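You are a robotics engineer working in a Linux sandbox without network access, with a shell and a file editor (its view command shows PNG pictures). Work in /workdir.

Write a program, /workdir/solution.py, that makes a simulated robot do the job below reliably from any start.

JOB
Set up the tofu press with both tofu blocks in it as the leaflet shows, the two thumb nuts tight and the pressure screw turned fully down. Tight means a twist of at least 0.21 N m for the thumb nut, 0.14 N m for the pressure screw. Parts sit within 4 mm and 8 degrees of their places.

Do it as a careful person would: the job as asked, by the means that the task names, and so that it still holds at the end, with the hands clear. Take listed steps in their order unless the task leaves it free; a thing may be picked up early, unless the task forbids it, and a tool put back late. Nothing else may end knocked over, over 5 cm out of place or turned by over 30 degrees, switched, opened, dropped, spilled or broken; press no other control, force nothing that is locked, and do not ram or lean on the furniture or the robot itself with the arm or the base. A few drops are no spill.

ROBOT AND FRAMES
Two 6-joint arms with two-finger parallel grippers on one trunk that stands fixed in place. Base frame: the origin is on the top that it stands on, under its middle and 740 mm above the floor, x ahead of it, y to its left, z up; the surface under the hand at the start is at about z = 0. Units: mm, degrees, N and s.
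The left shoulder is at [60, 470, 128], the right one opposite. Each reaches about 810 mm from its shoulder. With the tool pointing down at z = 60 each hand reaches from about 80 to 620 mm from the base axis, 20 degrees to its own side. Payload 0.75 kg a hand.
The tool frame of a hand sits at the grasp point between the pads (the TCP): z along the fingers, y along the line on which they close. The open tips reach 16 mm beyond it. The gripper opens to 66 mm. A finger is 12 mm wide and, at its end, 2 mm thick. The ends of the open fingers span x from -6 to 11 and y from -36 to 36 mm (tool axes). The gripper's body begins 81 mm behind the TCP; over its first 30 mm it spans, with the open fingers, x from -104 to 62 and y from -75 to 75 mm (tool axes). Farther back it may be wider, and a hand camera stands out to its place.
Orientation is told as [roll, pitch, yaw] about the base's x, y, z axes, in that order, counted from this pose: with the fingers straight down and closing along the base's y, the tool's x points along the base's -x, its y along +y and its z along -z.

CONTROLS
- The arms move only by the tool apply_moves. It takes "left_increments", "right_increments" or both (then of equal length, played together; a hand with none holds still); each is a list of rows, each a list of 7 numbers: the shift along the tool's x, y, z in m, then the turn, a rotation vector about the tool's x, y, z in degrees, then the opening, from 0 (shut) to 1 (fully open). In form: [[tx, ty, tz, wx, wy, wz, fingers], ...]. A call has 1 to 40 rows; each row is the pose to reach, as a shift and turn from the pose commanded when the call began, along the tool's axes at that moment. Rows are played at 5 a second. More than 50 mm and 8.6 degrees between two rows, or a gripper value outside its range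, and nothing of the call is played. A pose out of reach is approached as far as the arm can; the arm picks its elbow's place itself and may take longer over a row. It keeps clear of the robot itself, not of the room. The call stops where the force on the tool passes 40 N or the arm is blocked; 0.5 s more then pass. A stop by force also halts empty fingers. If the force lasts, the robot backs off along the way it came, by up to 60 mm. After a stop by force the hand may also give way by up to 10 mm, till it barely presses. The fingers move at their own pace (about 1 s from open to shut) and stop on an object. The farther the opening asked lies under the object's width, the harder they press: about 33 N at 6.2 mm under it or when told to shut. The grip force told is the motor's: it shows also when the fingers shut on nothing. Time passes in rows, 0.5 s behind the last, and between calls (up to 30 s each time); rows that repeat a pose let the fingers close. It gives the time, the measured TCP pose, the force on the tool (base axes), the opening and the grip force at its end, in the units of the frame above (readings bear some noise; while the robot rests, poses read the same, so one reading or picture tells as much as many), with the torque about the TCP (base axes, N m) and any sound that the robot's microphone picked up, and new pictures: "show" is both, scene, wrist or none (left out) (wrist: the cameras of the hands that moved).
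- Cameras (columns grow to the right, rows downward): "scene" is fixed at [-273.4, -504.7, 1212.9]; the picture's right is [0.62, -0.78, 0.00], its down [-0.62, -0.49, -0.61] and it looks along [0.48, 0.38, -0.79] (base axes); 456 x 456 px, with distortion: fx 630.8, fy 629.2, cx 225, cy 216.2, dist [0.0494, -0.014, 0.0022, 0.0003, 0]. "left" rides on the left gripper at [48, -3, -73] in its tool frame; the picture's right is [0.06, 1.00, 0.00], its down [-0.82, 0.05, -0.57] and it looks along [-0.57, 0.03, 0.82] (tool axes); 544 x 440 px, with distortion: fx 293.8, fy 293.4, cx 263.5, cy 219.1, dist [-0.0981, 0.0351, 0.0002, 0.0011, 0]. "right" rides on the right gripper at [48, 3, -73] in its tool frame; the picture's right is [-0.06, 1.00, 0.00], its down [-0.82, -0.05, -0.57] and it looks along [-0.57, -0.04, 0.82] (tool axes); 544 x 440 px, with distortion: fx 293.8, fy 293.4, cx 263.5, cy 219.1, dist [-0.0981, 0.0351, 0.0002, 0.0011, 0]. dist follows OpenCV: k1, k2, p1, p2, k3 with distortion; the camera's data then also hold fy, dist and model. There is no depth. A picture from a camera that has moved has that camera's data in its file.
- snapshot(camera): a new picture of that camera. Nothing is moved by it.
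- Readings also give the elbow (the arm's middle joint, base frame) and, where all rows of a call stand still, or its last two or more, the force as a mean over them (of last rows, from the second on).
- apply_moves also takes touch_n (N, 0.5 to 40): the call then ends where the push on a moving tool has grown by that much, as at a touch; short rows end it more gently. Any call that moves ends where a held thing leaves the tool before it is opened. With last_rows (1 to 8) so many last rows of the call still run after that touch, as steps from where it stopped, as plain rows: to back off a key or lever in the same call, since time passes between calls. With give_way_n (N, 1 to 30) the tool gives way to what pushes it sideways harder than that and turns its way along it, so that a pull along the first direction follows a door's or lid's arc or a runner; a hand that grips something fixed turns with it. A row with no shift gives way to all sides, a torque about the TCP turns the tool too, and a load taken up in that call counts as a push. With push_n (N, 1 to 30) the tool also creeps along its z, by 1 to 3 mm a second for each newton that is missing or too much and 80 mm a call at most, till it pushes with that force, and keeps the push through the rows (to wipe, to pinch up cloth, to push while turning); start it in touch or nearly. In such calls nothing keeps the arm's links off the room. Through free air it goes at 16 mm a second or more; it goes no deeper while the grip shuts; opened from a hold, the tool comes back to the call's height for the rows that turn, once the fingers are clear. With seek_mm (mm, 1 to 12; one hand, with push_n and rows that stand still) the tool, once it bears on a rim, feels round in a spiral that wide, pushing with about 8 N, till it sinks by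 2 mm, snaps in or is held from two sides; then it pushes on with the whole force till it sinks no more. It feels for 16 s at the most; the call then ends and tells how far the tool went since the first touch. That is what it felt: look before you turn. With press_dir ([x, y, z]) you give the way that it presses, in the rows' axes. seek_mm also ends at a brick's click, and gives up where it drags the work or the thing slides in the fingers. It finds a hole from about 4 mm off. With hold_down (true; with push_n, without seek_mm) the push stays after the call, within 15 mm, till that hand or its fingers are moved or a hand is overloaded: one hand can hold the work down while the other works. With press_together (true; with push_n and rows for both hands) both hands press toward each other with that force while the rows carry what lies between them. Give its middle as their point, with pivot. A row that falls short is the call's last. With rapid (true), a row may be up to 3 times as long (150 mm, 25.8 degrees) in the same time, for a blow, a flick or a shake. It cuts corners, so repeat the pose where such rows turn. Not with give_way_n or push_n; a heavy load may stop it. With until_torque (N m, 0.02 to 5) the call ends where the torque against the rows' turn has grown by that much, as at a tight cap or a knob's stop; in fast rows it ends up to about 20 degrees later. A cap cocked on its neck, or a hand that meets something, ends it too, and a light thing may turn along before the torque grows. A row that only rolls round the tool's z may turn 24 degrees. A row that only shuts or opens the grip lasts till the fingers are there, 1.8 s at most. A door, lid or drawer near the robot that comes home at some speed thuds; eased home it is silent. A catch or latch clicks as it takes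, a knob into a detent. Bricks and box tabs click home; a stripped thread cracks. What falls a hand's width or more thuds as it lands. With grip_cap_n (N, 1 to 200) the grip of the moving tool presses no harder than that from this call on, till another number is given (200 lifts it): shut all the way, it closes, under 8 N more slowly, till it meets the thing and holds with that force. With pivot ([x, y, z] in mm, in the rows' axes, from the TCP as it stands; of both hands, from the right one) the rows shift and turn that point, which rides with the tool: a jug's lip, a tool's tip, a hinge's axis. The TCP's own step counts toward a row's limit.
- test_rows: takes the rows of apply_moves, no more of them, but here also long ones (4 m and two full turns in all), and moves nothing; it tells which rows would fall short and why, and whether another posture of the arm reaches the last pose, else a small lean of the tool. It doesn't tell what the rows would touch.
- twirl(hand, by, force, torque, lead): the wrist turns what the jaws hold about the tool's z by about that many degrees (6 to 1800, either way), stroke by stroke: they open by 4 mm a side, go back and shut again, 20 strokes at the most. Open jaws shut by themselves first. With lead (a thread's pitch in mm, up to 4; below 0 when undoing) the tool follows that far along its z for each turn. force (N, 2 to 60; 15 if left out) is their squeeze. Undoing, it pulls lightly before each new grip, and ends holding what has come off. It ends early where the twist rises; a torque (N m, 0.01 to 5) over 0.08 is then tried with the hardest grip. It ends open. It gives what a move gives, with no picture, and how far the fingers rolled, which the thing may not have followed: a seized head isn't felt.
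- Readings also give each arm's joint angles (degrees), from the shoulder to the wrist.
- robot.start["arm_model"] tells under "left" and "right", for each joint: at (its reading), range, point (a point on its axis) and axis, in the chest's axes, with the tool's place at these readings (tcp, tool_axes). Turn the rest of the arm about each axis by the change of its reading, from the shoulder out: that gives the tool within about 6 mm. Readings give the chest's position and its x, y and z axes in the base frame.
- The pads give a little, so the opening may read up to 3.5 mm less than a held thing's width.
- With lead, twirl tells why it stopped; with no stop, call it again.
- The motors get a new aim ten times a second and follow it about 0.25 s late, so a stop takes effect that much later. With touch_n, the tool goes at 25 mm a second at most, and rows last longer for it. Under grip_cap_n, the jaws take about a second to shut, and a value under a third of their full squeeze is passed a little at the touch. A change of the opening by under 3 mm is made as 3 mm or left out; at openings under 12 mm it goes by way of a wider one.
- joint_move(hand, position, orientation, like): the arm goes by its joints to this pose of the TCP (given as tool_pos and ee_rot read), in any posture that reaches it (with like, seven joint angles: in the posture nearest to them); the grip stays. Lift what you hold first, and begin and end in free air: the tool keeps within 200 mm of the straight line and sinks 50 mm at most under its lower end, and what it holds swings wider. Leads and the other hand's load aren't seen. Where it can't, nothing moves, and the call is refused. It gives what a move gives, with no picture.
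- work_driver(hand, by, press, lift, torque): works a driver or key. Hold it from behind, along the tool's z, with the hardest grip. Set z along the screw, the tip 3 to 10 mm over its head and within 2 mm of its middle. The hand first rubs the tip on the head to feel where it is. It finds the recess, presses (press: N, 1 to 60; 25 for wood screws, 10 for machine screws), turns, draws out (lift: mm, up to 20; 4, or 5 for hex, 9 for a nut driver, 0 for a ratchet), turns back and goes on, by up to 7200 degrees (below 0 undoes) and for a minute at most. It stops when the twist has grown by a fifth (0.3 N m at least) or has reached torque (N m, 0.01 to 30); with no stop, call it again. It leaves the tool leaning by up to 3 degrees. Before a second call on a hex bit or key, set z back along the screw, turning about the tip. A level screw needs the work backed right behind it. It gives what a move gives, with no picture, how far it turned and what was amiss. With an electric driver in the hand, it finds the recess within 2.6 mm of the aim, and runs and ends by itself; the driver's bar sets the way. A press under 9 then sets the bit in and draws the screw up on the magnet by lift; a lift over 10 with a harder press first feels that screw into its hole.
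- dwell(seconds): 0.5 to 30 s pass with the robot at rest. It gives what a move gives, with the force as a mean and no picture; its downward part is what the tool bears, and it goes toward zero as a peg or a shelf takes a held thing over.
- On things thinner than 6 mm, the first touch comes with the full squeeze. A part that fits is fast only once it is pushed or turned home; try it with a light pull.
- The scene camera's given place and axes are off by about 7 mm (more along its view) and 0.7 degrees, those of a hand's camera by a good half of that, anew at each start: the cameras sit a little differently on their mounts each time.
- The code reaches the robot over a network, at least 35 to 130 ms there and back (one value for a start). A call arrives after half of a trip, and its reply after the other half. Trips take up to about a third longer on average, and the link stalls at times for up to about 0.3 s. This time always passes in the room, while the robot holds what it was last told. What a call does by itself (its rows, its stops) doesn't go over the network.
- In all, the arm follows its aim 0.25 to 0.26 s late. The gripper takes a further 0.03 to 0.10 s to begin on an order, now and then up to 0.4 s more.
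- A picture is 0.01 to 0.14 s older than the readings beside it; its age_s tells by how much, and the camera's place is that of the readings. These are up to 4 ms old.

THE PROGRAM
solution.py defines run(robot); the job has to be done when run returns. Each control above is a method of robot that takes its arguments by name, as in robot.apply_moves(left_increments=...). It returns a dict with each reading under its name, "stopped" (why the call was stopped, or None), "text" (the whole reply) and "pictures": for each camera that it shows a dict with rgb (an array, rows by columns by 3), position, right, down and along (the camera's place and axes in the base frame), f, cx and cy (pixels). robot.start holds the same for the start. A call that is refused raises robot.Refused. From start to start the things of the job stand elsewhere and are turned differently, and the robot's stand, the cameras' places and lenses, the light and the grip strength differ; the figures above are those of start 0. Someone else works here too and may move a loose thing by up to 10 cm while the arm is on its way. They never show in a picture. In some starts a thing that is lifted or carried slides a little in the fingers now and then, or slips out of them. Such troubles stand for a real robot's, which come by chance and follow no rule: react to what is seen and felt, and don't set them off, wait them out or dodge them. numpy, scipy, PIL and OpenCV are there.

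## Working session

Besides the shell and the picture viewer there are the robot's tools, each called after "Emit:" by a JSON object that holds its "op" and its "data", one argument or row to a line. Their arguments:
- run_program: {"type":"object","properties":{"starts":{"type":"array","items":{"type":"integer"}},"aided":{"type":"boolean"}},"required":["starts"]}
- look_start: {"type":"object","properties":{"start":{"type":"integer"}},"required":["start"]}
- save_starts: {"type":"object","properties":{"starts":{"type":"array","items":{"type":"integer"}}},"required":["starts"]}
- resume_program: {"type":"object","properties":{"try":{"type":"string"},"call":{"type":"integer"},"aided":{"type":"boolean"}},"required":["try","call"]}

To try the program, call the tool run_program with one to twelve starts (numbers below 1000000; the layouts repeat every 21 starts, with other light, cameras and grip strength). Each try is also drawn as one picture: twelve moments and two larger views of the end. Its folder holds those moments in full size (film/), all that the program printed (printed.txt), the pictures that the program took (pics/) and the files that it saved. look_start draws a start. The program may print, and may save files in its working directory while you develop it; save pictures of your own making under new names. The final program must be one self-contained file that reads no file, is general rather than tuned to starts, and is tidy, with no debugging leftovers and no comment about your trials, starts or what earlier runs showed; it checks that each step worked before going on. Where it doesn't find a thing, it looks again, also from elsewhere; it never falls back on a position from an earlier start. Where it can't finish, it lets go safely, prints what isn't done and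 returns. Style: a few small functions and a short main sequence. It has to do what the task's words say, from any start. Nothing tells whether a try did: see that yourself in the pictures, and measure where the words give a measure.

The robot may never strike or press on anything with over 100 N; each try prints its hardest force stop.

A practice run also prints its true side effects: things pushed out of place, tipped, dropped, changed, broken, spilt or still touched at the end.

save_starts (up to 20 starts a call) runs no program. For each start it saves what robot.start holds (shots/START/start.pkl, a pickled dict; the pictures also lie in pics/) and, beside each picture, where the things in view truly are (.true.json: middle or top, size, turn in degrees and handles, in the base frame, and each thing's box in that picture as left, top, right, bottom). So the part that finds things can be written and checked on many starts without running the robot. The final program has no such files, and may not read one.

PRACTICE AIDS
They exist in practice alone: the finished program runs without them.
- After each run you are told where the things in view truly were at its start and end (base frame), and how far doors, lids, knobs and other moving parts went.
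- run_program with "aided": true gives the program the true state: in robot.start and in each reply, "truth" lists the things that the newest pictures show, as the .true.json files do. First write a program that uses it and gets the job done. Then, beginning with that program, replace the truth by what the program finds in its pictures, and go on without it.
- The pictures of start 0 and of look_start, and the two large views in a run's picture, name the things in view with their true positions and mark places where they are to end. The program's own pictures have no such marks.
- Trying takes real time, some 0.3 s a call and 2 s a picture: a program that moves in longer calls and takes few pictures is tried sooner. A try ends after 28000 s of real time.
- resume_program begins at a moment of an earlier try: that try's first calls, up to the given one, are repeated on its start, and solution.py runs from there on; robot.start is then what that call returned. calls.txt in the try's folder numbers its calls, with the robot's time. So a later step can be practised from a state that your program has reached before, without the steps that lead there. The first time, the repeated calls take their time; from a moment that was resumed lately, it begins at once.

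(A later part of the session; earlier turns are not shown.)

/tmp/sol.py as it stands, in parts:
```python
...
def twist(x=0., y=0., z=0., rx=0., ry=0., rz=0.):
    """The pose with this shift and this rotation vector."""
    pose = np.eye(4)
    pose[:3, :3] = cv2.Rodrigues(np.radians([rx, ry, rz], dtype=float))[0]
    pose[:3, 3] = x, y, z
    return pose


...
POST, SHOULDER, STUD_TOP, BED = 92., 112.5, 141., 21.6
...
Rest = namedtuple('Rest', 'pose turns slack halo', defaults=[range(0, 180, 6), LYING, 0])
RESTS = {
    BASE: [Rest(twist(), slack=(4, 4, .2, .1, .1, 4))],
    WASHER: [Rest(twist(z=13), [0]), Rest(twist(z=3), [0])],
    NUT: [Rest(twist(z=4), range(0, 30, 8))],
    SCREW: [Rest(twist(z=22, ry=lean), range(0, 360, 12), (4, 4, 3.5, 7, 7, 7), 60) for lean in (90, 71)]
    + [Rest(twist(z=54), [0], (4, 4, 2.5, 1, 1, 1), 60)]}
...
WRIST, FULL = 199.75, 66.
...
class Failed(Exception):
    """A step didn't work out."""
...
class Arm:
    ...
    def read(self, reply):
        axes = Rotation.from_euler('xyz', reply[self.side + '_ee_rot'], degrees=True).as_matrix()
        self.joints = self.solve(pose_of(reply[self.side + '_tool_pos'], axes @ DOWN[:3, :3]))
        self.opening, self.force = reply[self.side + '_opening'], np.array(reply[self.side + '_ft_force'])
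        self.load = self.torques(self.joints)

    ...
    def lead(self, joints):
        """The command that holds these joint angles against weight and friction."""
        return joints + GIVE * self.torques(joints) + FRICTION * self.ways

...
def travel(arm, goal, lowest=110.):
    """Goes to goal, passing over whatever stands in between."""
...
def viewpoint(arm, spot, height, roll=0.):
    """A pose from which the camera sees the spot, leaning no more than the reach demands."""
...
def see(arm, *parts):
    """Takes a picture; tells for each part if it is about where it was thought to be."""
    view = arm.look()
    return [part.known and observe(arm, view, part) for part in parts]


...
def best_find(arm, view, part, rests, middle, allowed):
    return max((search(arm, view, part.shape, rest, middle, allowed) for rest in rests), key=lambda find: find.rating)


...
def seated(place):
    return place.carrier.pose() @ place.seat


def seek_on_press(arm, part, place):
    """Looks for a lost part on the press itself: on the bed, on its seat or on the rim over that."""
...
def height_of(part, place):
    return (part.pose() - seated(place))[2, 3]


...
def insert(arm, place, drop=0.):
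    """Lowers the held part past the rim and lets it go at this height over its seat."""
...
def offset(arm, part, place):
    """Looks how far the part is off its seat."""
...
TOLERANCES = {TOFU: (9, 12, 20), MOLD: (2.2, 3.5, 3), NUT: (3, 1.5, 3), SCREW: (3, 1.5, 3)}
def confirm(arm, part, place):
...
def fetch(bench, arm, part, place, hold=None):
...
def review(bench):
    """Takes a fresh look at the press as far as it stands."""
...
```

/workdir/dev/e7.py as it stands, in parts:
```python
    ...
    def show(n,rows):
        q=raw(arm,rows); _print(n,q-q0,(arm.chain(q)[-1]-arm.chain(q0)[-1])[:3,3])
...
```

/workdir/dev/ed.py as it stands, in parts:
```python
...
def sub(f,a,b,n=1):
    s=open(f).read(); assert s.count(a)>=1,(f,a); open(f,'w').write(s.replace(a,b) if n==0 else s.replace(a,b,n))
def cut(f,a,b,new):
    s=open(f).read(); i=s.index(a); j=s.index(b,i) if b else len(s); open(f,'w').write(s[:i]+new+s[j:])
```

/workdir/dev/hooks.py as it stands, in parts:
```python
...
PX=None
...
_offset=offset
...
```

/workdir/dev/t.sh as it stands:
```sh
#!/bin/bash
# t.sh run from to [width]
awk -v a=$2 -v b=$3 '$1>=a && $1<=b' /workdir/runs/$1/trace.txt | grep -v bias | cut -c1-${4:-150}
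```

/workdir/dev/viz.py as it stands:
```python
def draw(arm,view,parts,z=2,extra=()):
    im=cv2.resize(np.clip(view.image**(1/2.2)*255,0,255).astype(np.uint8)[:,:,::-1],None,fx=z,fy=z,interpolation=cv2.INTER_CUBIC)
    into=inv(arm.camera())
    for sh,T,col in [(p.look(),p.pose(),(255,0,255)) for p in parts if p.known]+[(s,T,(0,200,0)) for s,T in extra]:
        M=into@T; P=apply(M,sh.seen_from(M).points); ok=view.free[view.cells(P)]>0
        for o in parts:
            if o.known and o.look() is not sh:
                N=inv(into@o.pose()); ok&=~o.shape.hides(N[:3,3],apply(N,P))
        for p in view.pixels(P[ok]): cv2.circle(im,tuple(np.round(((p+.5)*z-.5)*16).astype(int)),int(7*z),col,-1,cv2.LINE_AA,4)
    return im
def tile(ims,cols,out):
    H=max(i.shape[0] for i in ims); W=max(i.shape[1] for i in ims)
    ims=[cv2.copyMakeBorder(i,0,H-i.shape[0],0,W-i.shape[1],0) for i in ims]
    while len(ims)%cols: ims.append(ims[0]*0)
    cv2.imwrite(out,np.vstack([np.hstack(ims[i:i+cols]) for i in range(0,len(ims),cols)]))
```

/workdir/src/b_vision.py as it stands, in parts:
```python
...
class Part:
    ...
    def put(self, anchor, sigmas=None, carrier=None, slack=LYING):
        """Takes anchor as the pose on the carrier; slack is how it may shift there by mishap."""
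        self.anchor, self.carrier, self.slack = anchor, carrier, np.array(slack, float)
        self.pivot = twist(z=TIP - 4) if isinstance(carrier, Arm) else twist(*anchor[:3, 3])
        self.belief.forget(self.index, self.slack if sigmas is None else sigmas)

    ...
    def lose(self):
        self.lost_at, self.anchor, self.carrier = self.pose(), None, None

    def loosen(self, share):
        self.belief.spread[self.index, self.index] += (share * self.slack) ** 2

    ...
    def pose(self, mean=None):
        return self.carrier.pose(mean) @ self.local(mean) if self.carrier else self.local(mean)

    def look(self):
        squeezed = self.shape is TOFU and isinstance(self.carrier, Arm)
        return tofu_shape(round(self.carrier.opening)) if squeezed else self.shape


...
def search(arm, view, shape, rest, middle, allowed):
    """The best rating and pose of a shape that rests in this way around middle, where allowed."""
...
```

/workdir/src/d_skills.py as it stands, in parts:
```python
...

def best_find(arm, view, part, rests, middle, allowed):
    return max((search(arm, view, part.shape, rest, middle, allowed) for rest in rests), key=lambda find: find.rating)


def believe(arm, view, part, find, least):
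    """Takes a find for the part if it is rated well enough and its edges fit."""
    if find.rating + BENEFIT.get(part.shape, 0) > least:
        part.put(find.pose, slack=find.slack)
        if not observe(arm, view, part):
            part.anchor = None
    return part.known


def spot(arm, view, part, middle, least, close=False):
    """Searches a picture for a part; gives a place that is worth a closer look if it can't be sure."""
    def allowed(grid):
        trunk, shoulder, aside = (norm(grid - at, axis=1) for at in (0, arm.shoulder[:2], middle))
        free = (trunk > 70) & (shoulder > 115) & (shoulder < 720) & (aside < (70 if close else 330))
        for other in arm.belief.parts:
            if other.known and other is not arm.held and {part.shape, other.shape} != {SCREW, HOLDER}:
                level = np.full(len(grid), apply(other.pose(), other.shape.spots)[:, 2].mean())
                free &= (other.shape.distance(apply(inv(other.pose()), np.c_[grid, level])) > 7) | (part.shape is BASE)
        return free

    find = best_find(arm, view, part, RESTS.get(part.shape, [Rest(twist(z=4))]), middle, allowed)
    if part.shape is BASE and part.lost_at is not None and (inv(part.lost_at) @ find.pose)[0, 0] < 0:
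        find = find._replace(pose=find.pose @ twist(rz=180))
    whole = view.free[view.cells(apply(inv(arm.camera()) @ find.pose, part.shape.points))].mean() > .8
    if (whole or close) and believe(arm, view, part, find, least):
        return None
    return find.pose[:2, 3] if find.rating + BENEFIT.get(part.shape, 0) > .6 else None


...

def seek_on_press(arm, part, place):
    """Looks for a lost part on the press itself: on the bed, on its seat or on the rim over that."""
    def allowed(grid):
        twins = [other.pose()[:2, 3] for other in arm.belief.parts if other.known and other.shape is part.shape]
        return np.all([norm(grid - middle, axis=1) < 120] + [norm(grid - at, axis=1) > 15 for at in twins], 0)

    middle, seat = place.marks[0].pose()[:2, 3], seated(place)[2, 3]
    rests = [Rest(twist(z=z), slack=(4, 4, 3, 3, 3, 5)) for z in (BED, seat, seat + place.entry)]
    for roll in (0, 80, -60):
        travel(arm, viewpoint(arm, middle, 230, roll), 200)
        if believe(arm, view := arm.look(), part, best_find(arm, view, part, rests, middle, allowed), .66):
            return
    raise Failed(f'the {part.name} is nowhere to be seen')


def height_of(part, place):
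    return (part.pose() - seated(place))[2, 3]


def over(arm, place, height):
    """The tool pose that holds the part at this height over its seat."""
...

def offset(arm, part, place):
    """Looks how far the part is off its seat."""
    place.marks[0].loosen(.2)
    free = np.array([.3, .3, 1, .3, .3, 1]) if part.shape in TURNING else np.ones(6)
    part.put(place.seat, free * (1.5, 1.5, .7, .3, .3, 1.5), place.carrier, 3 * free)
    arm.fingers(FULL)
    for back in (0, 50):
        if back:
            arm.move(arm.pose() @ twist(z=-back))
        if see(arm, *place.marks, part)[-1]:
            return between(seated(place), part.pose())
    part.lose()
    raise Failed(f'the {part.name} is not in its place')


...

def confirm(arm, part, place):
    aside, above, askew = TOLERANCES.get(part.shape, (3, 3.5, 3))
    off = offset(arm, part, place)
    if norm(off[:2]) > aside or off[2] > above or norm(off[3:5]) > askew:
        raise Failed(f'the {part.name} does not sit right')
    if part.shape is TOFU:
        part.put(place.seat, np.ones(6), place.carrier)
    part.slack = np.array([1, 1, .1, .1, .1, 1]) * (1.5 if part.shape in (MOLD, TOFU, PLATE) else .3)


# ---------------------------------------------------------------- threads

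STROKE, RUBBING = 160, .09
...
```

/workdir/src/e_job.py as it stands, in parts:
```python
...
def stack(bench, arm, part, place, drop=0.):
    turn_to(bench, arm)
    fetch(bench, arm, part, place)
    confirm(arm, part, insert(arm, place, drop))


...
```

```bash
cd /workdir && cat src/a_geometry.py src/c_arm.py
```

```text
"""Sets up the tofu press: pan, mold, tofu, plate, bar, washers, nuts, screw.

The wrist cameras match the edges of known shapes; one Kalman filter holds the
poses of the parts together with the errors of the arms. Units: mm, degrees, N.
"""
from collections import namedtuple
from copy import copy
from functools import lru_cache, partial
from itertools import product

import cv2
import numpy as np
from numpy.linalg import inv, norm
from scipy.spatial.transform import Rotation

RANDOM = np.random.default_rng(1)
ORIGIN, UP = np.zeros(3), np.array([0, 0, 1.])


# ---------------------------------------------------------------- geometry

def twist(x=0., y=0., z=0., rx=0., ry=0., rz=0.):
    """The pose with this shift and this rotation vector."""
    pose = np.eye(4)
    pose[:3, :3] = cv2.Rodrigues(np.radians([rx, ry, rz], dtype=float))[0]
    pose[:3, 3] = x, y, z
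    return pose


def twists(vectors):
    poses = np.tile(np.eye(4), (len(vectors), 1, 1))
    poses[:, :3, :3] = Rotation.from_rotvec(vectors[:, 3:], degrees=True).as_matrix()
    poses[:, :3, 3] = vectors[:, :3]
    return poses


def between(a, b):
    """Shift and rotation vector that lead from pose a to pose b, in a's axes."""
    step = inv(a) @ b
    return np.r_[step[:3, 3], Rotation.from_matrix(step[:3, :3]).as_rotvec(degrees=True)]


def apply(pose, points):
    return points @ pose[..., :3, :3].swapaxes(-1, -2) + (
        pose[:3, 3] if pose.ndim == 2 else pose[:, None, :3, 3])


def unit(vectors):
    return vectors / np.maximum(norm(vectors, axis=-1, keepdims=True), 1e-9)


def heading(vector):
    return np.degrees(np.arctan2(vector[1], vector[0]))


def tilt(pose):
    return np.degrees(np.arccos(min(pose[2, 2], 1.)))


def rect(length, width, x=0., y=0.):
    return np.array([[-1, -1], [1, -1], [1, 1], [-1, 1]]) * [length / 2, width / 2] + [x, y]


def ring(diameter, x=0., corners=20):
    angles = np.arange(corners) * 2 * np.pi / corners
    return np.c_[np.cos(angles), np.sin(angles)] * diameter / 2 + [x, 0]


Prism = namedtuple('Prism', 'outline low high shine', defaults=[0])
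Rim = namedtuple('Rim', 'outline height shine', defaults=[0])
Sight = namedtuple('Sight', 'points tangents doubts spots colour')


def walls(length, width, thick, low, high):
    ends = [rect(thick, width, x=s * (length - thick) / 2) for s in (1, -1)]
    sides = [rect(length - 2 * thick, thick, y=s * (width - thick) / 2) for s in (1, -1)]
    return [Prism(outline, low, high) for outline in ends + sides]


def sides_of(outline):
    """Start, end and outward normal of each side of an outline."""
    ahead = np.roll(outline, -1, 0)
    return outline, ahead, unit(np.cross(np.c_[ahead - outline, np.zeros(len(outline))], UP))


class Shape:
    """A body of upright prisms with rims drawn on it.

    Shine is 1 for what looks brighter than its surroundings and -1 for what looks darker.
    Rounding grows the prisms by that radius; blur is how far the seen edges stray.
    """

    def __init__(self, prisms, rims=(), colour=None, rounding=0., blur=.12, outlined=True):
        edges, self.solids = [], []
        for outline, low, high, shine in prisms:
            _, ahead, sides = sides_of(outline)
            self.solids.append(np.r_[np.c_[sides, (sides[:, :2] * outline).sum(1)],
                                     [[0, 0, 1, high], [0, 0, -1, -low]]])
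            for a, b, side, last in zip(outline, ahead, sides, np.roll(sides, 1, 0)):
                edges += [([*a, high], [*b, high], side, UP, side, shine),
                          ([*a, low], [*b, low], side, -UP, -UP, min(shine, 0)),
                          ([*a, low], [*a, high], side, last, 0 * UP, min(shine, 0))]
        plain = len(edges)
        edges += [([*a, height], [*b, height], UP, UP, shine * side, 0)
                  for outline, height, shine in rims for a, b, side in zip(*sides_of(outline))]
        starts, ends, first, second, shades, shines = map(np.array, zip(*edges))
        counts = np.ceil(norm(ends - starts, axis=1) / 4).astype(int)
        edge = np.repeat(np.arange(len(edges)), counts)
        along = np.concatenate([(np.arange(n) + .5) / n for n in counts])
        points = starts[edge] + (ends - starts)[edge] * along[:, None]
        touched = sum((points @ s[:, :3].T - s[:, 3]).max(1) < .05 for s in self.solids)
        keep = (touched < 2) & outlined | (edge >= plain)
        self.points, edge = points[keep], edge[keep]
        self.tangents, self.faces = unit(ends - starts)[edge], (first[edge], second[edge])
        self.shades, self.shines = shades[edge], shines[edge]
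        self.creased = ((first * second).sum(1)[edge] < .6) & (not rounding) | (edge >= plain)
        self.radius = norm(self.points[:, :2], axis=1).max()
        outline, _, high, _ = prisms[0]
        spots = np.r_[outline, (outline + np.roll(outline, 1, 0)) / 2][::len(outline) // 4]
        self.spots = np.c_[np.r_[.55 * spots, .8 * spots], np.full(2 * len(spots), high)]
        self.colour, self.rounding, self.blur = colour, rounding, blur

    def in_shade(self):
        """The same body with nothing assumed about its colour and brightness."""
        twin = copy(self)
        twin.shades, twin.shines, twin.spots = 0 * self.shades, 0 * self.shines, self.spots[:0]
        return twin

    def hides(self, eye, points):
        hidden = np.zeros(len(points), bool)
        for solid in self.solids:
            slope = (points - eye) @ solid[:, :3].T
            cut = solid[:, 3] + .7 * self.rounding - .15 - solid[:, :3] @ eye
            cut = cut / np.where(slope == 0, 1e-9, slope)
            hidden |= (np.where(slope < 0, cut, 0).max(1, initial=0)
                       < np.where(slope >= 0, cut, 1).min(1, initial=1))
        return hidden

    def distance(self, points):
        return np.min([(points @ s[:, :3].T - s[:, 3]).max(1) for s in self.solids], 0) - self.rounding

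    def seen_from(self, pose, covers=()):
        """What a camera sees of the body at this pose in it, among other (shape, pose) pairs.

        The tangents run so that the brighter side is the same for all; doubt 1 means either side.
        """
        eye, spots = inv(pose)[:3, 3], self.spots
        a, b = (((eye - self.points) * face).sum(1) > 0 for face in self.faces)
        across = unit(np.cross(self.points - eye, self.tangents))
        outward = np.sign((across * sum(self.faces)).sum(1))
        darker = np.where(a == b, (across * self.shades).sum(1), outward * self.shines)
        points = self.points + self.rounding * outward[:, None] * across
        index = np.flatnonzero((a != b) | (a & b & self.creased))
        index = index[~self.hides(eye, points[index])]
        for shape, where in covers:
            eye, into = inv(where)[:3, 3], inv(where) @ pose
            index = index[~shape.hides(eye, apply(into, points[index]))]
            spots = spots[~shape.hides(eye, apply(into, spots))]
        tangents = self.tangents * np.where(darker < 0, -1, 1)[:, None]
        return Sight(points[index], tangents[index], np.where(darker, .15, 1)[index], spots, self.colour)


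# ---------------------------------------------------------------- the parts

POST, SHOULDER, STUD_TOP, BED = 92., 112.5, 141., 21.6
PAN_FLOOR, MOLD_FLOOR = 4.4, 8.

# A colour is the mean and the spread of log green, log red/green and log blue/green.
BASE = Shape(
    [Prism(rect(230, 130), 3, BED, -1)]
    + [prism for s in (1, -1) for prism in (
        Prism(ring(15, s * POST), BED, SHOULDER), Prism(ring(8, s * POST, 14), SHOULDER, STUD_TOP - 1.3),
        Prism(rect(69, 4.7, y=s * 45.6), BED, BED + 9, 1),
        Prism(rect(4.7, 43, x=s * 67.6), BED, BED + 9, 1))],
    colour=[[4.84, .01, -.03], [.2, .05, .06]])
PAN = Shape([Prism(rect(123, 79), 0, 2)] + walls(127.5, 83.5, 2, 0, 19.3),
            [Rim(rect(125.7, 81.7), 19.6, 1), Rim(rect(123.2, 79.2), 19.6, -1), Rim(rect(120.5, 76), 3.6, 1)],
            colour=[[5.44, .02, -.04], [.25, .04, .05]], blur=.3, outlined=False)
MOLD = Shape(
    [Prism(rect(105, 61), 0, MOLD_FLOOR)] + walls(114, 70, 4.5, 0, 22) + walls(114, 70, 4.5, 22, 62)[:2]
    + [Prism(rect(length, 4.5, x, s * 32.75), 22, 62)
       for s in (1, -1) for x, length in ((0, 28), (45.25, 14.5), (-45.25, 14.5))],
    [Rim(rect(104.8, 60.8), MOLD_FLOOR, 1)], colour=[[4.94, -.2, -.23], [.3, .07, .1]])
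PLATE = Shape([Prism(rect(101, 57.5), .3, 9.6), Prism(ring(25.1), 9.6, 29.6)],
              colour=[[5.22, .17, -.31], [.25, .04, .07]], blur=.25)
BAR = Shape([Prism(rect(216.2, 32), 0, 16.2)],
            [Rim(ring(9.6, POST), 16.2, -1), Rim(ring(9.6, -POST), 16.2, -1), Rim(ring(20.2), 16.4),
             Rim(ring(13.2), 16.4, -1)], colour=[[4.76, .23, -.28], [.25, .08, .13]])
WASHER = Shape([Prism(ring(24), 0, 4, 1)], [Rim(ring(8.8), 4, -1)],
               colour=[[5.4, .03, -.07], [.25, .04, .06]])
NUT = Shape([Prism(ring(30.3, corners=12), 5, 16), Prism(ring(15), 0, 5)], [Rim(ring(8.8), 16)],
            colour=[[5., .21, -.9], [.35, .11, .35]])
SCREW = Shape([Prism(ring(37.4), -7, 7, -1), Prism(ring(16.3), -14.5, -7, -1), Prism(ring(9.3), -49, -14.5)],
              colour=[[4.03, .09, -.16], [.35, .09, .11]], rounding=.5, blur=.7)
HOLDER = Shape([Prism(rect(44.4, 44.4), 0, 26)], [Rim(ring(14.9), 26, -1)],
               colour=[[4.9, .26, -.58], [.3, .07, .13]], blur=.25)
HAND = Shape([Prism(rect(166, 150, x=-21), -111, -81), Prism(rect(110, 110), -260, -111),
              Prism(rect(40, 44, x=50), -81, -60)])


@lru_cache(None)
def tofu_shape(width):
    return Shape([Prism(rect(43.7, width - 5.3), 2.5, 37.7, 1)],
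                 colour=[[5.5, .03, -.1], [.2, .04, .06]], rounding=2.5, blur=.3)


TOFU = tofu_shape(55)

# A way to lie on the bench: the pose, its turns about the vertical, how uncertain it is,
# and, for a dark thing, the diameter of a circle around it that is brighter.
LYING = (4, 4, 1.5, .3, .3, 5)
Rest = namedtuple('Rest', 'pose turns slack halo', defaults=[range(0, 180, 6), LYING, 0])
RESTS = {
    BASE: [Rest(twist(), slack=(4, 4, .2, .1, .1, 4))],
    WASHER: [Rest(twist(z=13), [0]), Rest(twist(z=3), [0])],
    NUT: [Rest(twist(z=4), range(0, 30, 8))],
    SCREW: [Rest(twist(z=22, ry=lean), range(0, 360, 12), (4, 4, 3.5, 7, 7, 7), 60) for lean in (90, 71)]
    + [Rest(twist(z=54), [0], (4, 4, 2.5, 1, 1, 1), 60)]}


# ---------------------------------------------------------------- the arms

DOWN = twist(ry=180)
LINKS = np.array([[0, 0, 0], [0, 0, 0], [59.55, 0, 300], [0, 0, 200], [0, 0, 100], [0, 0, 104.7]])
AXES = np.eye(3)[[2, 1, 1, 2, 1, 2]]
WRIST, FULL = 199.75, 66.
MASSES = ((1, [10, 0, 200], .8), (2, [0, 0, 130], .32), (3, [0, 0, 60], .41),
          (4, [0, 0, 40], .12), (5, [-22, 0, 10], .65))
LIMITS = np.array([[-170, -100, 8, -165, 12, -168], [170, 66, 172, 165, 122, 168]])
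GIVE = np.array([.49, .16, .25, .5, .3, 1.])
FRICTION = np.array([.22, .58, .34, .06, .06, .27])
STILL = np.array([.015, .02, .025, .05, .04, .08])
STRAY = np.array([.8, .8, 1., .15, .15, .15])


class Failed(Exception):
    """A step didn't work out."""


def pose_of(position, axes):
    pose = np.eye(4)
    pose[:3, :3], pose[:3, 3] = Rotation.from_matrix(axes).as_matrix(), position
    return pose


class Arm:
    """One arm: its kinematics with the errors learnt so far, its motion and its camera."""

    def __init__(self, robot, side, belief):
        self.robot, self.side, self.belief = robot, side, belief
        self.shoulder = np.array([60., 470. if side == 'left' else -470., 128.])
        self.bias = belief.add([.5, .6, .7, 1.5, 1.5, 3, 1, 1, 2])
        self.stray = belief.add(STRAY)
        self.seat = belief.add([.3, .15, .3, .25, .25, .25])
        self.sag = belief.add([.01, .01, .01, 1., 1., .01])
        self.index = np.r_[self.bias, self.stray, self.seat, self.sag]
        self.read(robot.start)
        picture = robot.start['pictures'][side]
        self.given = inv(self.chain(self.joints)[-1]) @ self.place_of(picture)
        self.mount = View(picture).find_mount(self.given, self.opening)
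        self.looked, self.ways, self.held, self.hold = self.pose(), np.zeros(6), None, None
        self.command, self.grip = self.lead(self.joints), FULL

    @staticmethod
    def place_of(picture):
        return pose_of(picture['position'], np.c_[picture['right'], picture['down'], picture['along']])

    def chain(self, joints):
        frames = [twist(*self.shoulder)]
        for link, axis, angle in zip(LINKS, AXES, joints):
            frames.append(frames[-1] @ twist(*link, *axis * angle))
        return frames[1:] + [frames[-1] @ twist(z=WRIST - LINKS[5, 2])]

    def solve(self, pose):
        """Joint angles of a pose of the tool."""
        wrist = pose[:3, 3] - WRIST * pose[:3, 2] - self.shoulder
        span, upper, lower = norm(wrist), norm(LINKS[2]), 300.
        slope = np.arccos(wrist[2] / span)
        lift, drop = (np.arccos(np.clip((a * a + span * span - b * b) / (2 * a * span), -1, 1))
                      for a, b in ((upper, lower), (lower, upper)))
        waist, shoulder = np.arctan2(wrist[1], wrist[0]), slope - lift - np.arcsin(LINKS[2, 0] / upper)
        forearm = Rotation.from_euler('ZY', [waist, slope + drop])
        rolls = (forearm.inv() * Rotation.from_matrix(pose[:3, :3])).as_euler('ZYZ')
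        return np.degrees([waist, shoulder, slope + drop - shoulder, *rolls])

    def pose(self, mean=None):
        """Where the tool truly is."""
        mean = self.belief.mean if mean is None else mean
        pose = self.chain(self.joints + mean[self.bias[:6]] + mean[self.sag] * self.load)[-1]
        pose[:3, :3] = twist(*mean[self.stray])[:3, :3] @ pose[:3, :3]
        pose[:3, 3] += mean[self.bias[6:]] + mean[self.stray[:3]]
        return pose

    def camera(self, mean=None):
        mean = self.belief.mean if mean is None else mean
        return self.pose(mean) @ twist(z=TIP) @ twist(*mean[self.seat]) @ twist(z=-TIP) @ self.mount

    def read(self, reply):
        axes = Rotation.from_euler('xyz', reply[self.side + '_ee_rot'], degrees=True).as_matrix()
        self.joints = self.solve(pose_of(reply[self.side + '_tool_pos'], axes @ DOWN[:3, :3]))
        self.opening, self.force = reply[self.side + '_opening'], np.array(reply[self.side + '_ft_force'])
        self.load = self.torques(self.joints)

    def look(self):
        picture = self.robot.snapshot(camera=self.side)['pictures'][self.side]
        self.joints = self.solve(self.place_of(picture) @ inv(self.given))
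        way = norm(between(self.looked, self.pose()))
        self.belief.forget(self.stray, STRAY, .98 * np.exp(-way / 500))
        self.looked = self.pose()
        view = View(picture)
        view.mask_fingers(self.mount, self.opening)
        view.balance_colour()
        return view

    def aim(self, goal):
        """The joint readings at which the tool is truly at goal."""
        mean, goal = self.belief.mean, goal.copy()
        goal[:3, 3] -= mean[self.bias[6:]] + mean[self.stray[:3]]
        goal[:3, :3] = twist(*mean[self.stray])[:3, :3].T @ goal[:3, :3]
        joints = self.solve(goal) - mean[self.bias[:6]]
        return joints - mean[self.sag] * self.torques(joints)

    def reaches(self, goal, span=592):
        joints = self.aim(goal)
        return (norm(goal[:3, 3] - WRIST * goal[:3, 2] - self.shoulder) < span
                and (LIMITS[0] < joints).all() and (joints < LIMITS[1]).all())

    def torques(self, joints):
        """What the joints bear of the arm's own weight, in N m."""
        frames, torque = np.array(self.chain(joints)), np.zeros(6)
        axes = np.einsum('kij,kj->ki', frames[:6, :3, :3], AXES)
        for last, at, mass in MASSES:
            levers = apply(frames[last], np.array(at, float)) - frames[:6, :3, 3]
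            torque += (levers[:, 1] * axes[:, 0] - levers[:, 0] * axes[:, 1]) * mass * .00981 * (np.arange(6) <= last)
        return torque

    def lead(self, joints):
        """The command that holds these joint angles against weight and friction."""
        return joints + GIVE * self.torques(joints) + FRICTION * self.ways

    def line(self, start, end, step):
        """Joint angles along a straight line of the tool that starts and ends gently."""
        a, b = self.chain(start)[-1], self.chain(end)[-1]
        turns = [self.chain(start + (end - start) * s)[-1] for s in np.linspace(0, 1, 7)]
        turn = max(norm(between(one, two)[3:]) for one, two in zip(turns, turns[1:])) * 6
        rows = int(1 + 1.5 * max(norm(between(a, b)[:3]) / step, turn / 7))
        path = []
        for s in np.linspace(0, 1, rows + 1)[1:]:
            s = s * s * (3 - 2 * s)
            pose = self.chain(start + (end - start) * s)[-1]
            pose[:3, 3] = a[:3, 3] + (b - a)[:3, 3] * s
            path.append(self.solve(pose))
        return path

    def rows(self, commands):
        origin = self.chain(self.command)[-1]
        return [between(origin, self.chain(row)[-1]) for row in commands]

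    def ask(self, control, rows, **options):
        rows = [[*map(float, row / np.repeat([1000, 1], 3)), min(self.grip / FULL, 1)] for row in rows]
        try:
            return control(**{self.side + '_increments': rows}, **options)
        except self.robot.Refused as why:
            raise Failed(f'the {self.side} arm refused to move: {why}')

    def allows(self, goal):
        """Asks the robot whether the arm comes down to goal without meeting its own body."""
        above = self.aim(twist(z=60) @ goal)
        path = [*np.linspace(self.joints, above, 2 + int(abs(above - self.joints).max() / 60))[1:], self.aim(goal)]
        verdict = self.ask(self.robot.test_rows, self.rows(map(self.lead, path)))['text']
        return 'fall short' not in verdict or 'stretched' in verdict

    def play(self, rows, command, harmless='torque', **options):
        reply = self.ask(self.robot.apply_moves, rows, **options)
        self.read(reply)
        self.command = self.joints.copy() if reply['stopped'] else command
        if reply['stopped'] and harmless not in reply['stopped']:
            raise Failed(f'the {self.side} arm was stopped: {reply["stopped"]}')
        return reply

    def move(self, *goals, step=40., free=True, extra=0.):
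        """Moves through the goals; free says that the tool touches nothing as it starts."""
        if free:
            self.command, self.ways = self.lead(self.joints), np.zeros(6)
        path, commands = [self.joints], []
        for goal in goals:
            path += self.line(path[-1], self.aim(goal), step)
        last = self.joints
        for joints in path[1:] + path[-1:]:
            moves = abs(joints - last) > STILL
            self.ways, last = np.where(moves, np.sign(joints - last), self.ways), np.where(moves, joints, last)
            commands.append(self.lead(last) + extra)
        commands[:0] = np.linspace(self.command, commands[0], 2 + int(abs(commands[0] - self.command).max() / 4))[1:-1]
        for first in range(0, len(commands), 40):
            batch = commands[first:first + 40]
            self.play(self.rows(batch), batch[-1])

    def miss(self, goal, point):
        return apply(goal, point) - apply(self.pose(), point)

    def steer(self, goal, point, way, step):
        """Takes a step along way while the wrist, whose joints stick least, keeps the point on course."""
        tool, miss = self.pose(), self.miss(goal, point)
        wrist = apply(tool, -WRIST * UP)
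        lever = apply(tool, point) - wrist
        aside = miss - way * (miss @ lever) / (way @ lever)
        turn = np.degrees(np.cross(lever, aside)) / (lever @ lever) + tool[:3, 2] * between(tool, goal)[5]
        swung = twist(*wrist, *turn) @ twist(*-wrist) @ tool
        if norm(between(swung, goal)[3:5]) > 1.2 and miss @ way > 12:
            swung, aside = twist(*-way * (miss @ way)) @ goal, 0 * aside
        self.move(twist(*way * (step - aside @ way)) @ swung if step else swung)

    def glide(self, goal, point=ORIGIN, way=-UP):
        """Brings a point of the tool along way to its goal in short steps; false if it is held up."""
        lag = push = 0.
        while (left := self.miss(goal, point) @ way) > 1.2 and push < 11 and lag < (4.5 if push > 3.8 else 12):
            step = max(left / np.ceil(left / 5), 2.2) + (push < 3.8) * min(lag, left) / 2
            self.steer(goal, point, way, step)
            lag, push = max(.85 * lag + step - left + self.miss(goal, point) @ way - .5, 0), -self.force @ way
        return left < 2

    def roll(self, angle, step=24., **options):
        """Turns the last joint to this reading."""
        by = angle - self.command[5]
        rows = np.linspace(0, by, int(abs(by) / step) + 2)[1:, None] * np.eye(6)[5]
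        self.ways[5] = np.sign(by)
        return self.play(rows, self.command + rows[-1], **options)

    def fingers(self, opening, **options):
        self.grip = float(np.clip(opening, 0, FULL))
        self.play(np.zeros((2, 6)), self.command, 'left the tool', **options)
```

```bash
cd /workdir && cat dev/hooks.py dev/build.sh dev/ed.py dev/end.py dev/x1.py
```

```text
# ================= development hooks
import pickle, traceback, time, os
np.set_printoptions(precision=1,suppress=True,linewidth=200)
exec(open('/workdir/dev/viz.py').read())
class Proxy:
    def __init__(s,r): s.r=r; s.n=0; s.start=r.start; s.Refused=r.Refused; s.truth=[]; s.out=open('trace.txt','w')
    def __getattr__(s,k):
        f=getattr(s.r,k)
        def g(**kw):
            s.n+=1; rep=f(**kw); s.truth=rep.get('truth') or s.truth
            if k=='snapshot': s.pic=rep['pictures'][kw['camera']]
            elif k=='test_rows': T('test',rep['text'][:400])
            else:
                h=kw.get('hand') or ('left' if 'left_increments' in kw else 'right')
                extra=[l for l in rep['text'].split('\n') if not l.startswith(('t:','stops so','left_','right_','chest','left joints','right joints'))]
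                T(k[:5],h[0],np.array(rep[h+'_tool_pos']),'F',np.array(rep[h+'_ft_force']),'M',rep[h+'_moment'][2],'op',rep[h+'_opening'],rep[h+'_grasp_force'],{a:b for a,b in kw.items() if 'incr' not in a and a!='hand'} or '',*extra)
            return rep
        return g
PX=None
def T(*a): _print(PX.n,*a,file=PX.out,flush=True)
_print=print
def print(*a):
    T('>>',*a)
    if LOUD: _print(PX.n,*a)
Q=[]
_polish=View.polish; _fit=View.fit
def polish(*a): r=_polish(*a); Q.append('r%.2f'%r[0]); return r
def fit(*a): r=_fit(*a); Q.append('s%.2f/%d'%(r[3],len(a[1][0]))); return r
View.polish=polish; View.fit=fit
_observe=observe
def observe(arm,view,part):
    Q.clear(); b4=part.local(); ok=_observe(arm,view,part)
    if ok or Q!=['r0.18']*2: T('   obs',part.name,ok,*Q,'shift',between(b4,part.local()),'at',part.pose()[:3,3])
    return ok
_lower=lower
def lower(arm,place,h,*a):
    r=_lower(arm,place,h,*a); T('>> lowered',arm.held.name,h,(arm.held.pose()-seated(place))[:3,3],between(arm.held.pose(),seated(place))[3:]); return r
_offset=offset
def offset(arm,part,place):
    r=_offset(arm,part,place); T('>> off',part.name,r); return r
_regrip=regrip
_strain=strain
def strain(arm,f): r=_strain(arm,f); T('>> strain',round(r,2)); return r
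def regrip(arm,part,place,*a):
    r=_regrip(arm,part,place,*a); T('>> regrip',(part.pose()-seated(place))[:3,3]); return r
_posts=posts_of
def posts_of(b): r=_posts(b); T('   posts',r.ravel()); return r
_glide=Arm.glide
def glide(s,goal,point=ORIGIN,way=-UP):
    r=_glide(s,goal,point,way); T('   glide',r,apply(goal,point)-apply(s.pose(),point),between(s.pose(),goal)[3:]); return r
Arm.glide=glide
_search=search
def search(arm,view,shape,*a):
    r=_search(arm,view,shape,*a); T('   search',[k for k,v in globals().items() if v is shape][0],round(r[0],2),r[1][:3,3]); return r
_look=Arm.look; LAST=[]
def flush():
    while LAST:
        arm,view,n,pic,truth=LAST.pop(); pickle.dump(dict(n=n,pic=pic,truth=truth,side=arm.side,cam=arm.camera(),tcp=arm.pose(),mount=arm.mount,opening=arm.opening,parts=[(p.name,p.pose(),isinstance(p.carrier,Arm)) for p in arm.belief.parts if p.known]),open('l%04d.pkl'%n,'wb')); cv2.imwrite('v%04d.jpg'%n,draw(arm,view,arm.belief.parts,1.5),[1,85])
def look(s):
    flush(); v=_look(s); T('   bias',s.belief.mean[s.bias],s.belief.mean[s.sag][3:5]); LAST.append((s,v,PX.n,PX.pic,PX.truth)); return v
Arm.look=look
_play=Arm.play
def play(s,*a,**k): flush(); return _play(s,*a,**k)
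Arm.play=play
NAMES='BASE PAN MOLD TOFU PLATE BAR WASHER NUT SCREW HOLDER'.split()
def save(b,k):
    st={'n':PX.n,'k':k,'working':b.working and b.working.side,'mean':b.left.belief.mean,'spread':b.left.belief.spread,
        'arms':[{a:v for a,v in vars(x).items() if a not in('robot','belief','held','hold')} for x in(b.left,b.right)],
        'parts':[{a:((getattr(v,'side',None) or b.left.belief.parts.index(v)+1) if a=='carrier' and v else v) for a,v in vars(p).items() if a not in('belief','shape')} for p in b.left.belief.parts]}
    try: pickle.dump(st,open('ck%d.pkl'%k,'wb'))
    except Exception as e: _print('ck',e)
def load(path):
    st=pickle.load(open(path,'rb')); PX.start=pickle.load(open('/workdir/shots/0/start.pkl','rb')); b=Bench(PX); B=b.left.belief
    B.mean,B.spread=st['mean'],st['spread']
    if 'sag' not in st['arms'][0]:
        for d,x in zip(st['arms'],(b.left,b.right)): d['sag']=B.add([.01,.01,.01,1,1,.01]); d['index']=np.r_[d['index'],d['sag']]; d['load']=x.torques(d['joints'])
    for x,d in zip((b.left,b.right),st['arms']): vars(x).update(d)
    for p,d in zip(B.parts,st['parts']):
        vars(p).update(d)
        if isinstance(p.carrier,str): p.carrier=getattr(b,p.carrier); p.carrier.held=p
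        elif p.carrier: p.carrier=B.parts[p.carrier-1]
    b.working=st.get('working') and getattr(b,st['working'])
    PX.n=st['n']; return b,st['k']
def run(robot):
    global PX; PX=Proxy(robot); T0=time.time()
    import cProfile; PROF=cProfile.Profile(time.process_time) if os.path.exists('/workdir/dev/PROF') else None
    if PROF: PROF.enable()
    b,k0=load(RESUME) if RESUME else (Bench(PX),0)
    try:
        for k,(name,step) in list(enumerate(steps(b)))[k0:STOP]:
            save(b,k); print('== step',k,name)
            if not manage(b,name,step): break
        save(b,STOP); print('== end')
        if 'after' in globals(): after(b)
        elif STOP==99:
            for arm in (b.left,b.right): succeeds('withdrawing',withdraw,arm)
    except Exception: _print(PX.n,traceback.format_exc()[-700:])
    flush(); T('   cpu',time.process_time(),'wall',time.time()-T0); _print('last step',k,name,'calls',PX.n)
    if PROF: PROF.disable(); PROF.dump_stats('prof.out')
#!/bin/bash
# usage: build.sh [stop] [resume.pkl] [extra.py]
cd /workdir; cat src/[a-e]_*.py > solution.py
echo "STOP=${1:-99}; RESUME='${2:+/workdir/$2}'; LOUD=${LOUD:-1}" >> solution.py
cat dev/hooks.py $3 >> solution.py
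[ -n "$2" ] && python3 -c "import pickle;print('resume at call',pickle.load(open('$2','rb'))['n'])"
python3 -m py_compile solution.py
A='/workdir/src/a_geometry.py';B='/workdir/src/b_vision.py';C='/workdir/src/c_arm.py';D='/workdir/src/d_skills.py';J='/workdir/src/e_job.py';H='/workdir/dev/hooks.py'
def sub(f,a,b,n=1):
    s=open(f).read(); assert s.count(a)>=1,(f,a); open(f,'w').write(s.replace(a,b) if n==0 else s.replace(a,b,n))
def cut(f,a,b,new):
    s=open(f).read(); i=s.index(a); j=s.index(b,i) if b else len(s); open(f,'w').write(s[:i]+new+s[j:])
# summary of runs: failures and final offsets (from last truths)
import sys,glob,pickle,numpy as np,re
for d in sorted(sum((glob.glob('/workdir/runs/%s_start*'%a) for a in sys.argv[1:]),[]),key=lambda d:(d[14:17],int(d.split('start')[1]))):
    L=open(d+'/trace.txt').read().split('\n'); steps=[l for l in L if '== step' in l]
    print('#',d[14:],'calls',L[-2].split()[0],'last',steps[-1].split('step')[1] if steps else '')
    for l in L:
        if '>>' in l and not re.search('>> (==|lowered|off|regrip|strain)',l): print('    ',l.replace('>> ','')[:150])
_load=load
def load(path):
    st=PX.start; b,k=_load(path); PX.n=116
    for a in (b.left,b.right):
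        a.read(st); a.command=a.lead(a.joints); a.grip=FULL
    b.pan.put(twist(260,-16,70)); b.pan.lose(); b.base.loosen(1); review(b)
    return b,k
```

```bash
cd /workdir && dev/t.sh 052_start149 150 185 170 | head -80
```

```text
150 apply l [419.6 396.2  48.4] F [-1.3  0.   1.8] M 0.05 op 50.0 1.7 
151 apply l [418.2 396.2  88.1] F [ 0.2  0.4 -4.3] M -0.01 op 50.0 1.4 
152    obs tofu block True r0.64 s0.79/52 r0.64 s0.82/53 shift [ 0.1 -0.1 -0.1 -0.2 -0.2  0. ] at [417.8 396.   43.9]
153 test every row is in reach
154 apply l [216.6 -12.7 174.2] F [-3.4 10.5 -4.8] M -0.05 op 50.0 2.0 
155    obs base True r0.70 s0.92/166 shift [-0.1 -0.3 -0.  -0.   0.  -0. ] at [240.4 -12.5   0.2]
155    obs mold True r0.66 s0.85/124 r0.58 s0.53/141 r0.75 s0.88/124 shift [ 0.   0.   0.  -0.  -0.1  0. ] at [240.2 -13.7  26.8]
155    obs tofu block True r0.66 s0.78/52 r0.67 s0.84/54 shift [ 0.   0.  -0.   0.1 -0.1  0. ] at [213.6 -13.7 131.2]
156 apply l [218.3 -12.9 156.1] F [-1.4 -1.9  1.8] M 0.08 op 43.0 0.0  stopped in row 2 (left hand): the held thing left the tool; the commanded pose is now the measured 
156 >> first tofu block: the left arm was stopped: stopped in row 2 (left hand): the held thing left the tool; the commanded pose is now the measured one
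157 apply l [219.  -13.  211.9] F [-2.1  4.9 -2.1] M -0.07 op 13.3 0.2 
158 apply l [219.3 -13.5 210.2] F [ 1.9 -4.1  2.1] M 0.01 op 59.5 0.2 
159 apply l [219.3 -13.4 210.2] F [ 1.3 -4.4  1.3] M 0.01 op 59.5 0.1 
160 apply l [218.3 -11.3 265.4] F [-0.3  5.  -2. ] M -0.03 op 59.5 0.1 
161 apply r [ 258.7 -424.9  260.9] F [ 0.  -0.2  0.1] M 0.0 op 66.1 0.0 
162 apply l [219.4  42.  222.9] F [ 1.9 -8.2  2.9] M 0.06 op 66.1 0.1 
163    obs base True r0.79 s0.83/402 r0.75 s0.82/411 shift [ 0.7  0.4 -0.   0.   0.  -0. ] at [239.8 -12.9   0.1]
164    obs mold True r0.69 s0.82/432 r0.70 s0.81/432 shift [ 0.  -0.  -0.  -0.1  0.   0.1] at [239.3 -14.   26.8]
165 apply l [195.8  54.4 252.1] F [ 0.7 -1.  -2.8] M -0.08 op 66.1 0.1 
166    obs tofu block False r0.18 r0.18 r0.18 r0.18 shift [ 0.  0.  0.  0. -0.  0.] at [449.8 281.9   5. ]
166    search TOFU 0.52 [390.1 -73.4   4.1]
167 apply l [311.  339.6 258.6] F [ 3.8 -3.   3.1] M 0.1 op 66.1 0.1 
168    obs tofu block True r0.87 s0.97/66 shift [-0.  -0.1 -0.1 -0.  -0.  -0. ] at [449.8 281.9   4.9]
168    search TOFU 0.61 [582.2 275.3   3.8]
169 apply l [523.6 299.7 220.9] F [-8.4  3.6 -4.5] M -0.09 op 66.1 0.0 
170    search TOFU 0.55 [617.3 222.    4.9]
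171 apply l [392.5 319.4 257.3] F [ 5.9 -2.4  3.2] M -0.09 op 66.1 0.1 
172    obs tofu block True r0.87 s0.95/66 shift [ 0.   0.  -0.   0.   0.  -0.1] at [449.8 281.9   4.9]
172    search TOFU 0.57 [640.2  67.2   4.3]
173 apply l [221.8 343.7 261. ] F [ 3.7 -1.   2.1] M -0.09 op 66.1 0.1 
174    obs tofu block True r0.83 s0.97/66 shift [-0.1 -0.1 -0.   0.   0.  -0. ] at [449.9 281.8   4.9]
174    search TOFU 0.56 [361.7 449.8   5.1]
175 apply l [317.7 231.1 252. ] F [-4.3  3.8 -3.2] M 0.09 op 66.1 0.1 
176    obs tofu block True r0.91 s0.98/53 shift [ 0.   0.  -0.1 -0.   0.   0. ] at [449.8 281.8   4.8]
176    search TOFU 0.67 [594.4 215.    4.2]
177 apply l [520.5 253.7 214.1] F [-8.5  3.5 -3.1] M -0.07 op 66.1 0.1 
178    search TOFU 0.56 [612.2 147.7   2.7]
179 apply l [305.5 432.8 262.7] F [ 4.1 -1.5  3. ] M 0.06 op 66.1 0.0 
180    obs tofu block True r0.69 s0.89/19 r0.69 s0.95/20 shift [-0.1 -0.1  0.1 -0.   0.  -0. ] at [449.9 281.8   4.8]
180    search TOFU 0.58 [577.5 269.7   4.4]
181 apply l [264.5  95.3 248.9] F [-2.3  6.  -3.1] M 0.09 op 66.1 0.0 
182    obs tofu block False r0.31 r0.31 r0.31 r0.31 shift [ 0.  0.  0. -0.  0.  0.] at [449.9 281.8   4.8]
182    search TOFU 0.53 [ 278.9 -116.7    4.5]
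183 apply l [208.7  46.3 251.9] F [-1.8  6.4 -2.9] M -0.01 op 66.1 0.0 
184    obs tofu block False r0.18 r0.18 r0.18 r0.18 shift [ 0.  0.  0. -0.  0.  0.] at [449.9 281.8   4.8]
184    search TOFU 0.53 [387.3 -71.7   5. ]
185 apply l [339.2 114.8 254.3] F [-4.6  6.1 -4.3] M 0.01 op 66.1 0.0 
```

```bash
cd /workdir && cp -r src dev/src_v6 && cat > /tmp/e1.py <<'EOF'
exec(open('dev/ed.py').read())
cut(D,'def best_find(','def believe(','')
sub(D,'''def believe(arm, view, part, find, least):''','''def best_find(finds):
    return max(finds, key=lambda find: find.rating)


def believe(arm, view, part, find, least):''')
sub(D,'''    find = best_find(arm, view, part, RESTS.get(part.shape, [Rest(twist(z=4))]), middle, allowed)
''','''    rests = RESTS.get(part.shape, [Rest(twist(z=4))])
    find = best_find(search(arm, view, part.shape, rest, middle, allowed) for rest in rests)
''')
cut(D,'def seek_on_press(','def height_of(','''def seek_on_press(arm, part, place):
    """Looks for a lost part on the press itself: on its seat, on the rim over that, or on the bed's edge."""
    def allowed(nearest, grid):
        twins = [other.pose()[:2, 3] for other in arm.belief.parts if other.known and other.shape is part.shape]
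        aside = norm(grid - middle, axis=1)
        return np.all([aside >= nearest, aside < 120] + [norm(grid - at, axis=1) > 15 for at in twins], 0)

    middle, seat = place.marks[0].pose()[:2, 3], seated(place)[2, 3]
    rests = [(Rest(twist(z=z), slack=(4, 4, 3, 3, 3, 5)), partial(allowed, nearest))
             for z, nearest in ((seat, 0), (seat + place.entry, 0), (BED, 55))]
    for roll in (0, 80, -60):
        travel(arm, viewpoint(arm, middle, 230, roll), 200)
        view = arm.look()
        find = best_find(search(arm, view, part.shape, rest, middle, where) for rest, where in rests)
        if believe(arm, view, part, find, .66):
            return
    raise Failed(f'the {part.name} is nowhere to be seen')


''')
sub(D,'''def offset(arm, part, place):
''','''def offset(arm, part, place, least):
''')
sub(D,"if see(arm, *place.marks, part)[-1]:\n            return between","if see(arm, *place.marks, part)[-1] > least:\n            return between")
sub(D,'''def confirm(arm, part, place):
    aside, above, askew = TOLERANCES.get(part.shape, (3, 3.5, 3))
    off = offset(arm, part, place)
''','''def confirm(arm, part, place, least=0.):
    """Makes sure that the part sits right; least is how plainly it has to show."""
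    aside, above, askew = TOLERANCES.get(part.shape, (3, 3.5, 3))
    off = offset(arm, part, place, least)
''')
sub(D,'''# ---------------------------------------------------------------- threads
''','''def fell_home(arm, part, place):
    """Tells if a part that was lost over its seat has dropped into it."""
    if part.known or part.lost_at is None or norm((part.lost_at - seated(place))[:2, 3]) > 40:
        return False
    travel(arm, viewpoint(arm, seated(place)[:2, 3], 230), 200)
    try:
        confirm(arm, part, place, .72)
    except Failed:
        return False
    return True


# ---------------------------------------------------------------- threads
''')
sub(J,'''    fetch(bench, arm, part, place)
    confirm(arm, part, insert(arm, place, drop))
''','''    if not fell_home(arm, part, place):
        fetch(bench, arm, part, place)
        confirm(arm, part, insert(arm, place, drop))
''')
sub(H,'''def offset(arm,part,place):
    r=_offset(arm,part,place);''','''def offset(arm,part,place,*a):
    r=_offset(arm,part,place,*a);''')
EOF
python3 /tmp/e1.py && sed -n 1,3p runs/052_start149/calls.txt && sed -n 154,160p runs/052_start149/calls.txt | cut -c1-200; cat > dev/x2.py <<'EOF'
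_load=load
def load(path):
    st=PX.start; b,k=_load(path); PX.n=161
    for a in (b.left,b.right):
        a.read(st); a.command=a.lead(a.joints); a.grip=FULL
    t=[t for t in b.tofus][0]
    t.put(twist(213,-13,170)); t.lose(); b.base.loosen(1); review(b)
    return b,k
EOF
LOUD=1 dev/build.sh 6 runs/052_start149/ck3.pkl dev/x2.py
```

```text
1 3.2 s apply_moves
2 7.2 s apply_moves
3 7.3 s snapshot
154 221.0 s apply_moves
155 221.1 s snapshot
156 223.1 s apply_moves
157 225.1 s apply_moves
158 227.5 s apply_moves
159 228.5 s apply_moves
160 230.5 s apply_moves
resume at call 137
```

Emit:
{"op": "resume_program", "data": {
  "try": "052_start149",
  "call": 161,
  "aided": true
}}

```text
start 149: the program ran to its end; ended at 371 s after 94 calls; force stops 0; side effects: none; picture: runs/053_start149/film.png
truly, at the start (base frame, mm): tofu press base middle [315.0, -2.0, 71.0], turned -175.0 degrees; drip pan middle [248.0, 300.0, 14.0], turned -82.0 degrees; tofu mold middle [360.0, 274.0, 35.0], turned 103.0 degrees; tofu block middle [419.0, 397.0, 24.0], turned 7.0 degrees; tofu block middle [450.0, 283.0, 24.0], turned -82.0 degrees; pressing plate middle [258.0, -239.0, 19.0], turned -93.0 degrees; cross bar middle [328.0, -243.0, 12.0], turned -93.0 degrees; nylon washer middle [429.0, -178.0, 15.0], turned -93.0 degrees; nylon washer middle [426.0, -237.0, 15.0], turned -93.0 degrees; thumb nut middle [417.0, -348.0, 12.0], turned -172.0 degrees; thumb nut middle [479.0, -240.0, 12.0], turned -93.0 degrees; pressure screw middle [472.0, -305.0, 24.0], turned -136.0 degrees; beige prep tray middle [361.0, -244.0, 15.0], turned -93.0 degrees; blue prep tray middle [343.0, 303.0, 6.0], turned -82.0 degrees; tofu press leaflet middle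 [650.0, 92.0, 133.0], turned -90.0 degrees
truly, at the end (base frame, mm): tofu press base middle [242.0, -13.0, 71.0], turned 179.0 degrees; drip pan middle [242.0, -14.0, 32.0], turned -1.0 degrees; tofu mold middle [242.0, -14.0, 57.0], turned 179.0 degrees; tofu block middle [216.0, -13.0, 54.0], turned -4.0 degrees; tofu block middle [266.0, -13.0, 54.0], turned 179.0 degrees; pressing plate middle [241.0, -14.0, 89.0], turned -1.0 degrees; cross bar middle [328.0, -243.0, 12.0], turned -93.0 degrees; nylon washer middle [429.0, -178.0, 15.0], turned -93.0 degrees; nylon washer middle [426.0, -237.0, 15.0], turned -93.0 degrees; thumb nut middle [417.0, -348.0, 12.0], turned -172.0 degrees; thumb nut middle [479.0, -240.0, 12.0], turned -93.0 degrees; pressure screw middle [473.0, -307.0, 24.0], turned -48.0 degrees; napkin middle [322.0, 564.0, 17.0], its own corners [[263.0, 627.0, 1.0], [244.0, 487.0, 1.0], [401.0, 498.0, 1.0], [384.0, 644.0, 1.0]], 25% lying open; blue prep tray middle [343.0, 303.0, 6.0], turned -82.0 degrees; beige prep tray middle [361.0, -244.0, 15.0], turned -93.0 degrees; tofu press leaflet middle [650.0, 92.0, 133.0], turned -90.0 degrees
164 == step 3 first tofu block
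167 == step 4 second tofu block
208 == step 5 pressing plate
255 == end
last step 5 pressing plate calls 255
```

```bash
cd /workdir && dev/t.sh 053_start149 162 169 170 | head -30; grep -n "def \|^class " src/*.py | wc -l; awk 'length>120{print FILENAME": "FNR": "length}' src/*.py
```

```text
162 apply l [220.2  42.9 223.2] F [ 3.2 -8.1  2.5] M 0.06 op 66.1 0.1 
163    obs base 0.7599241705452149 r0.76 s0.82/417 r0.75 s0.82/417 shift [ 0.3  0.1 -0.1  0.  -0.  -0.1] at [239.7 -12.9   0.1]
164    obs mold 0.6890020778462889 r0.69 s0.83/432 r0.69 s0.83/432 shift [ 0.  -0.  -0.  -0.1 -0.   0.1] at [239.3 -14.   26.7]
164 >> == step 3 first tofu block
165 apply l [203.3  25.8 228.1] F [-3.6  7.8 -4.5] M 0.1 op 66.1 0.0 
166 apply l [203.3  25.7 228.2] F [-3.3  7.7 -4.5] M 0.05 op 66.1 0.1 
167    obs base 0.8124427715212107 r0.81 s0.79/384 r0.81 s0.80/383 shift [ 0.1  0.3 -0.  -0.   0.   0. ] at [239.5 -13.2   0.1]
167    obs mold 0.8363705829575597 r0.84 s0.85/415 r0.85 s0.85/413 shift [-0.1 -0.1 -0.1 -0.   0.   0. ] at [239.4 -14.   26.6]
167    obs tofu block 0.8400212613777799 r0.84 s0.98/44 shift [ 0.4 -0.9  0.5 -0.1 -0.  -2.4] at [213.  -12.6  35.2]
167 >> off tofu block [ 0.4 -0.9  0.5 -0.1 -0.  -2.4]
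167 >> == step 4 second tofu block
168 test every row is in reach
169 apply l [451.  282.7 109.9] F [-4.9  1.8  0.2] M 0.06 op 66.1 0.1 
148
src/b_vision.py: 50: 123
src/b_vision.py: 87: 121
```

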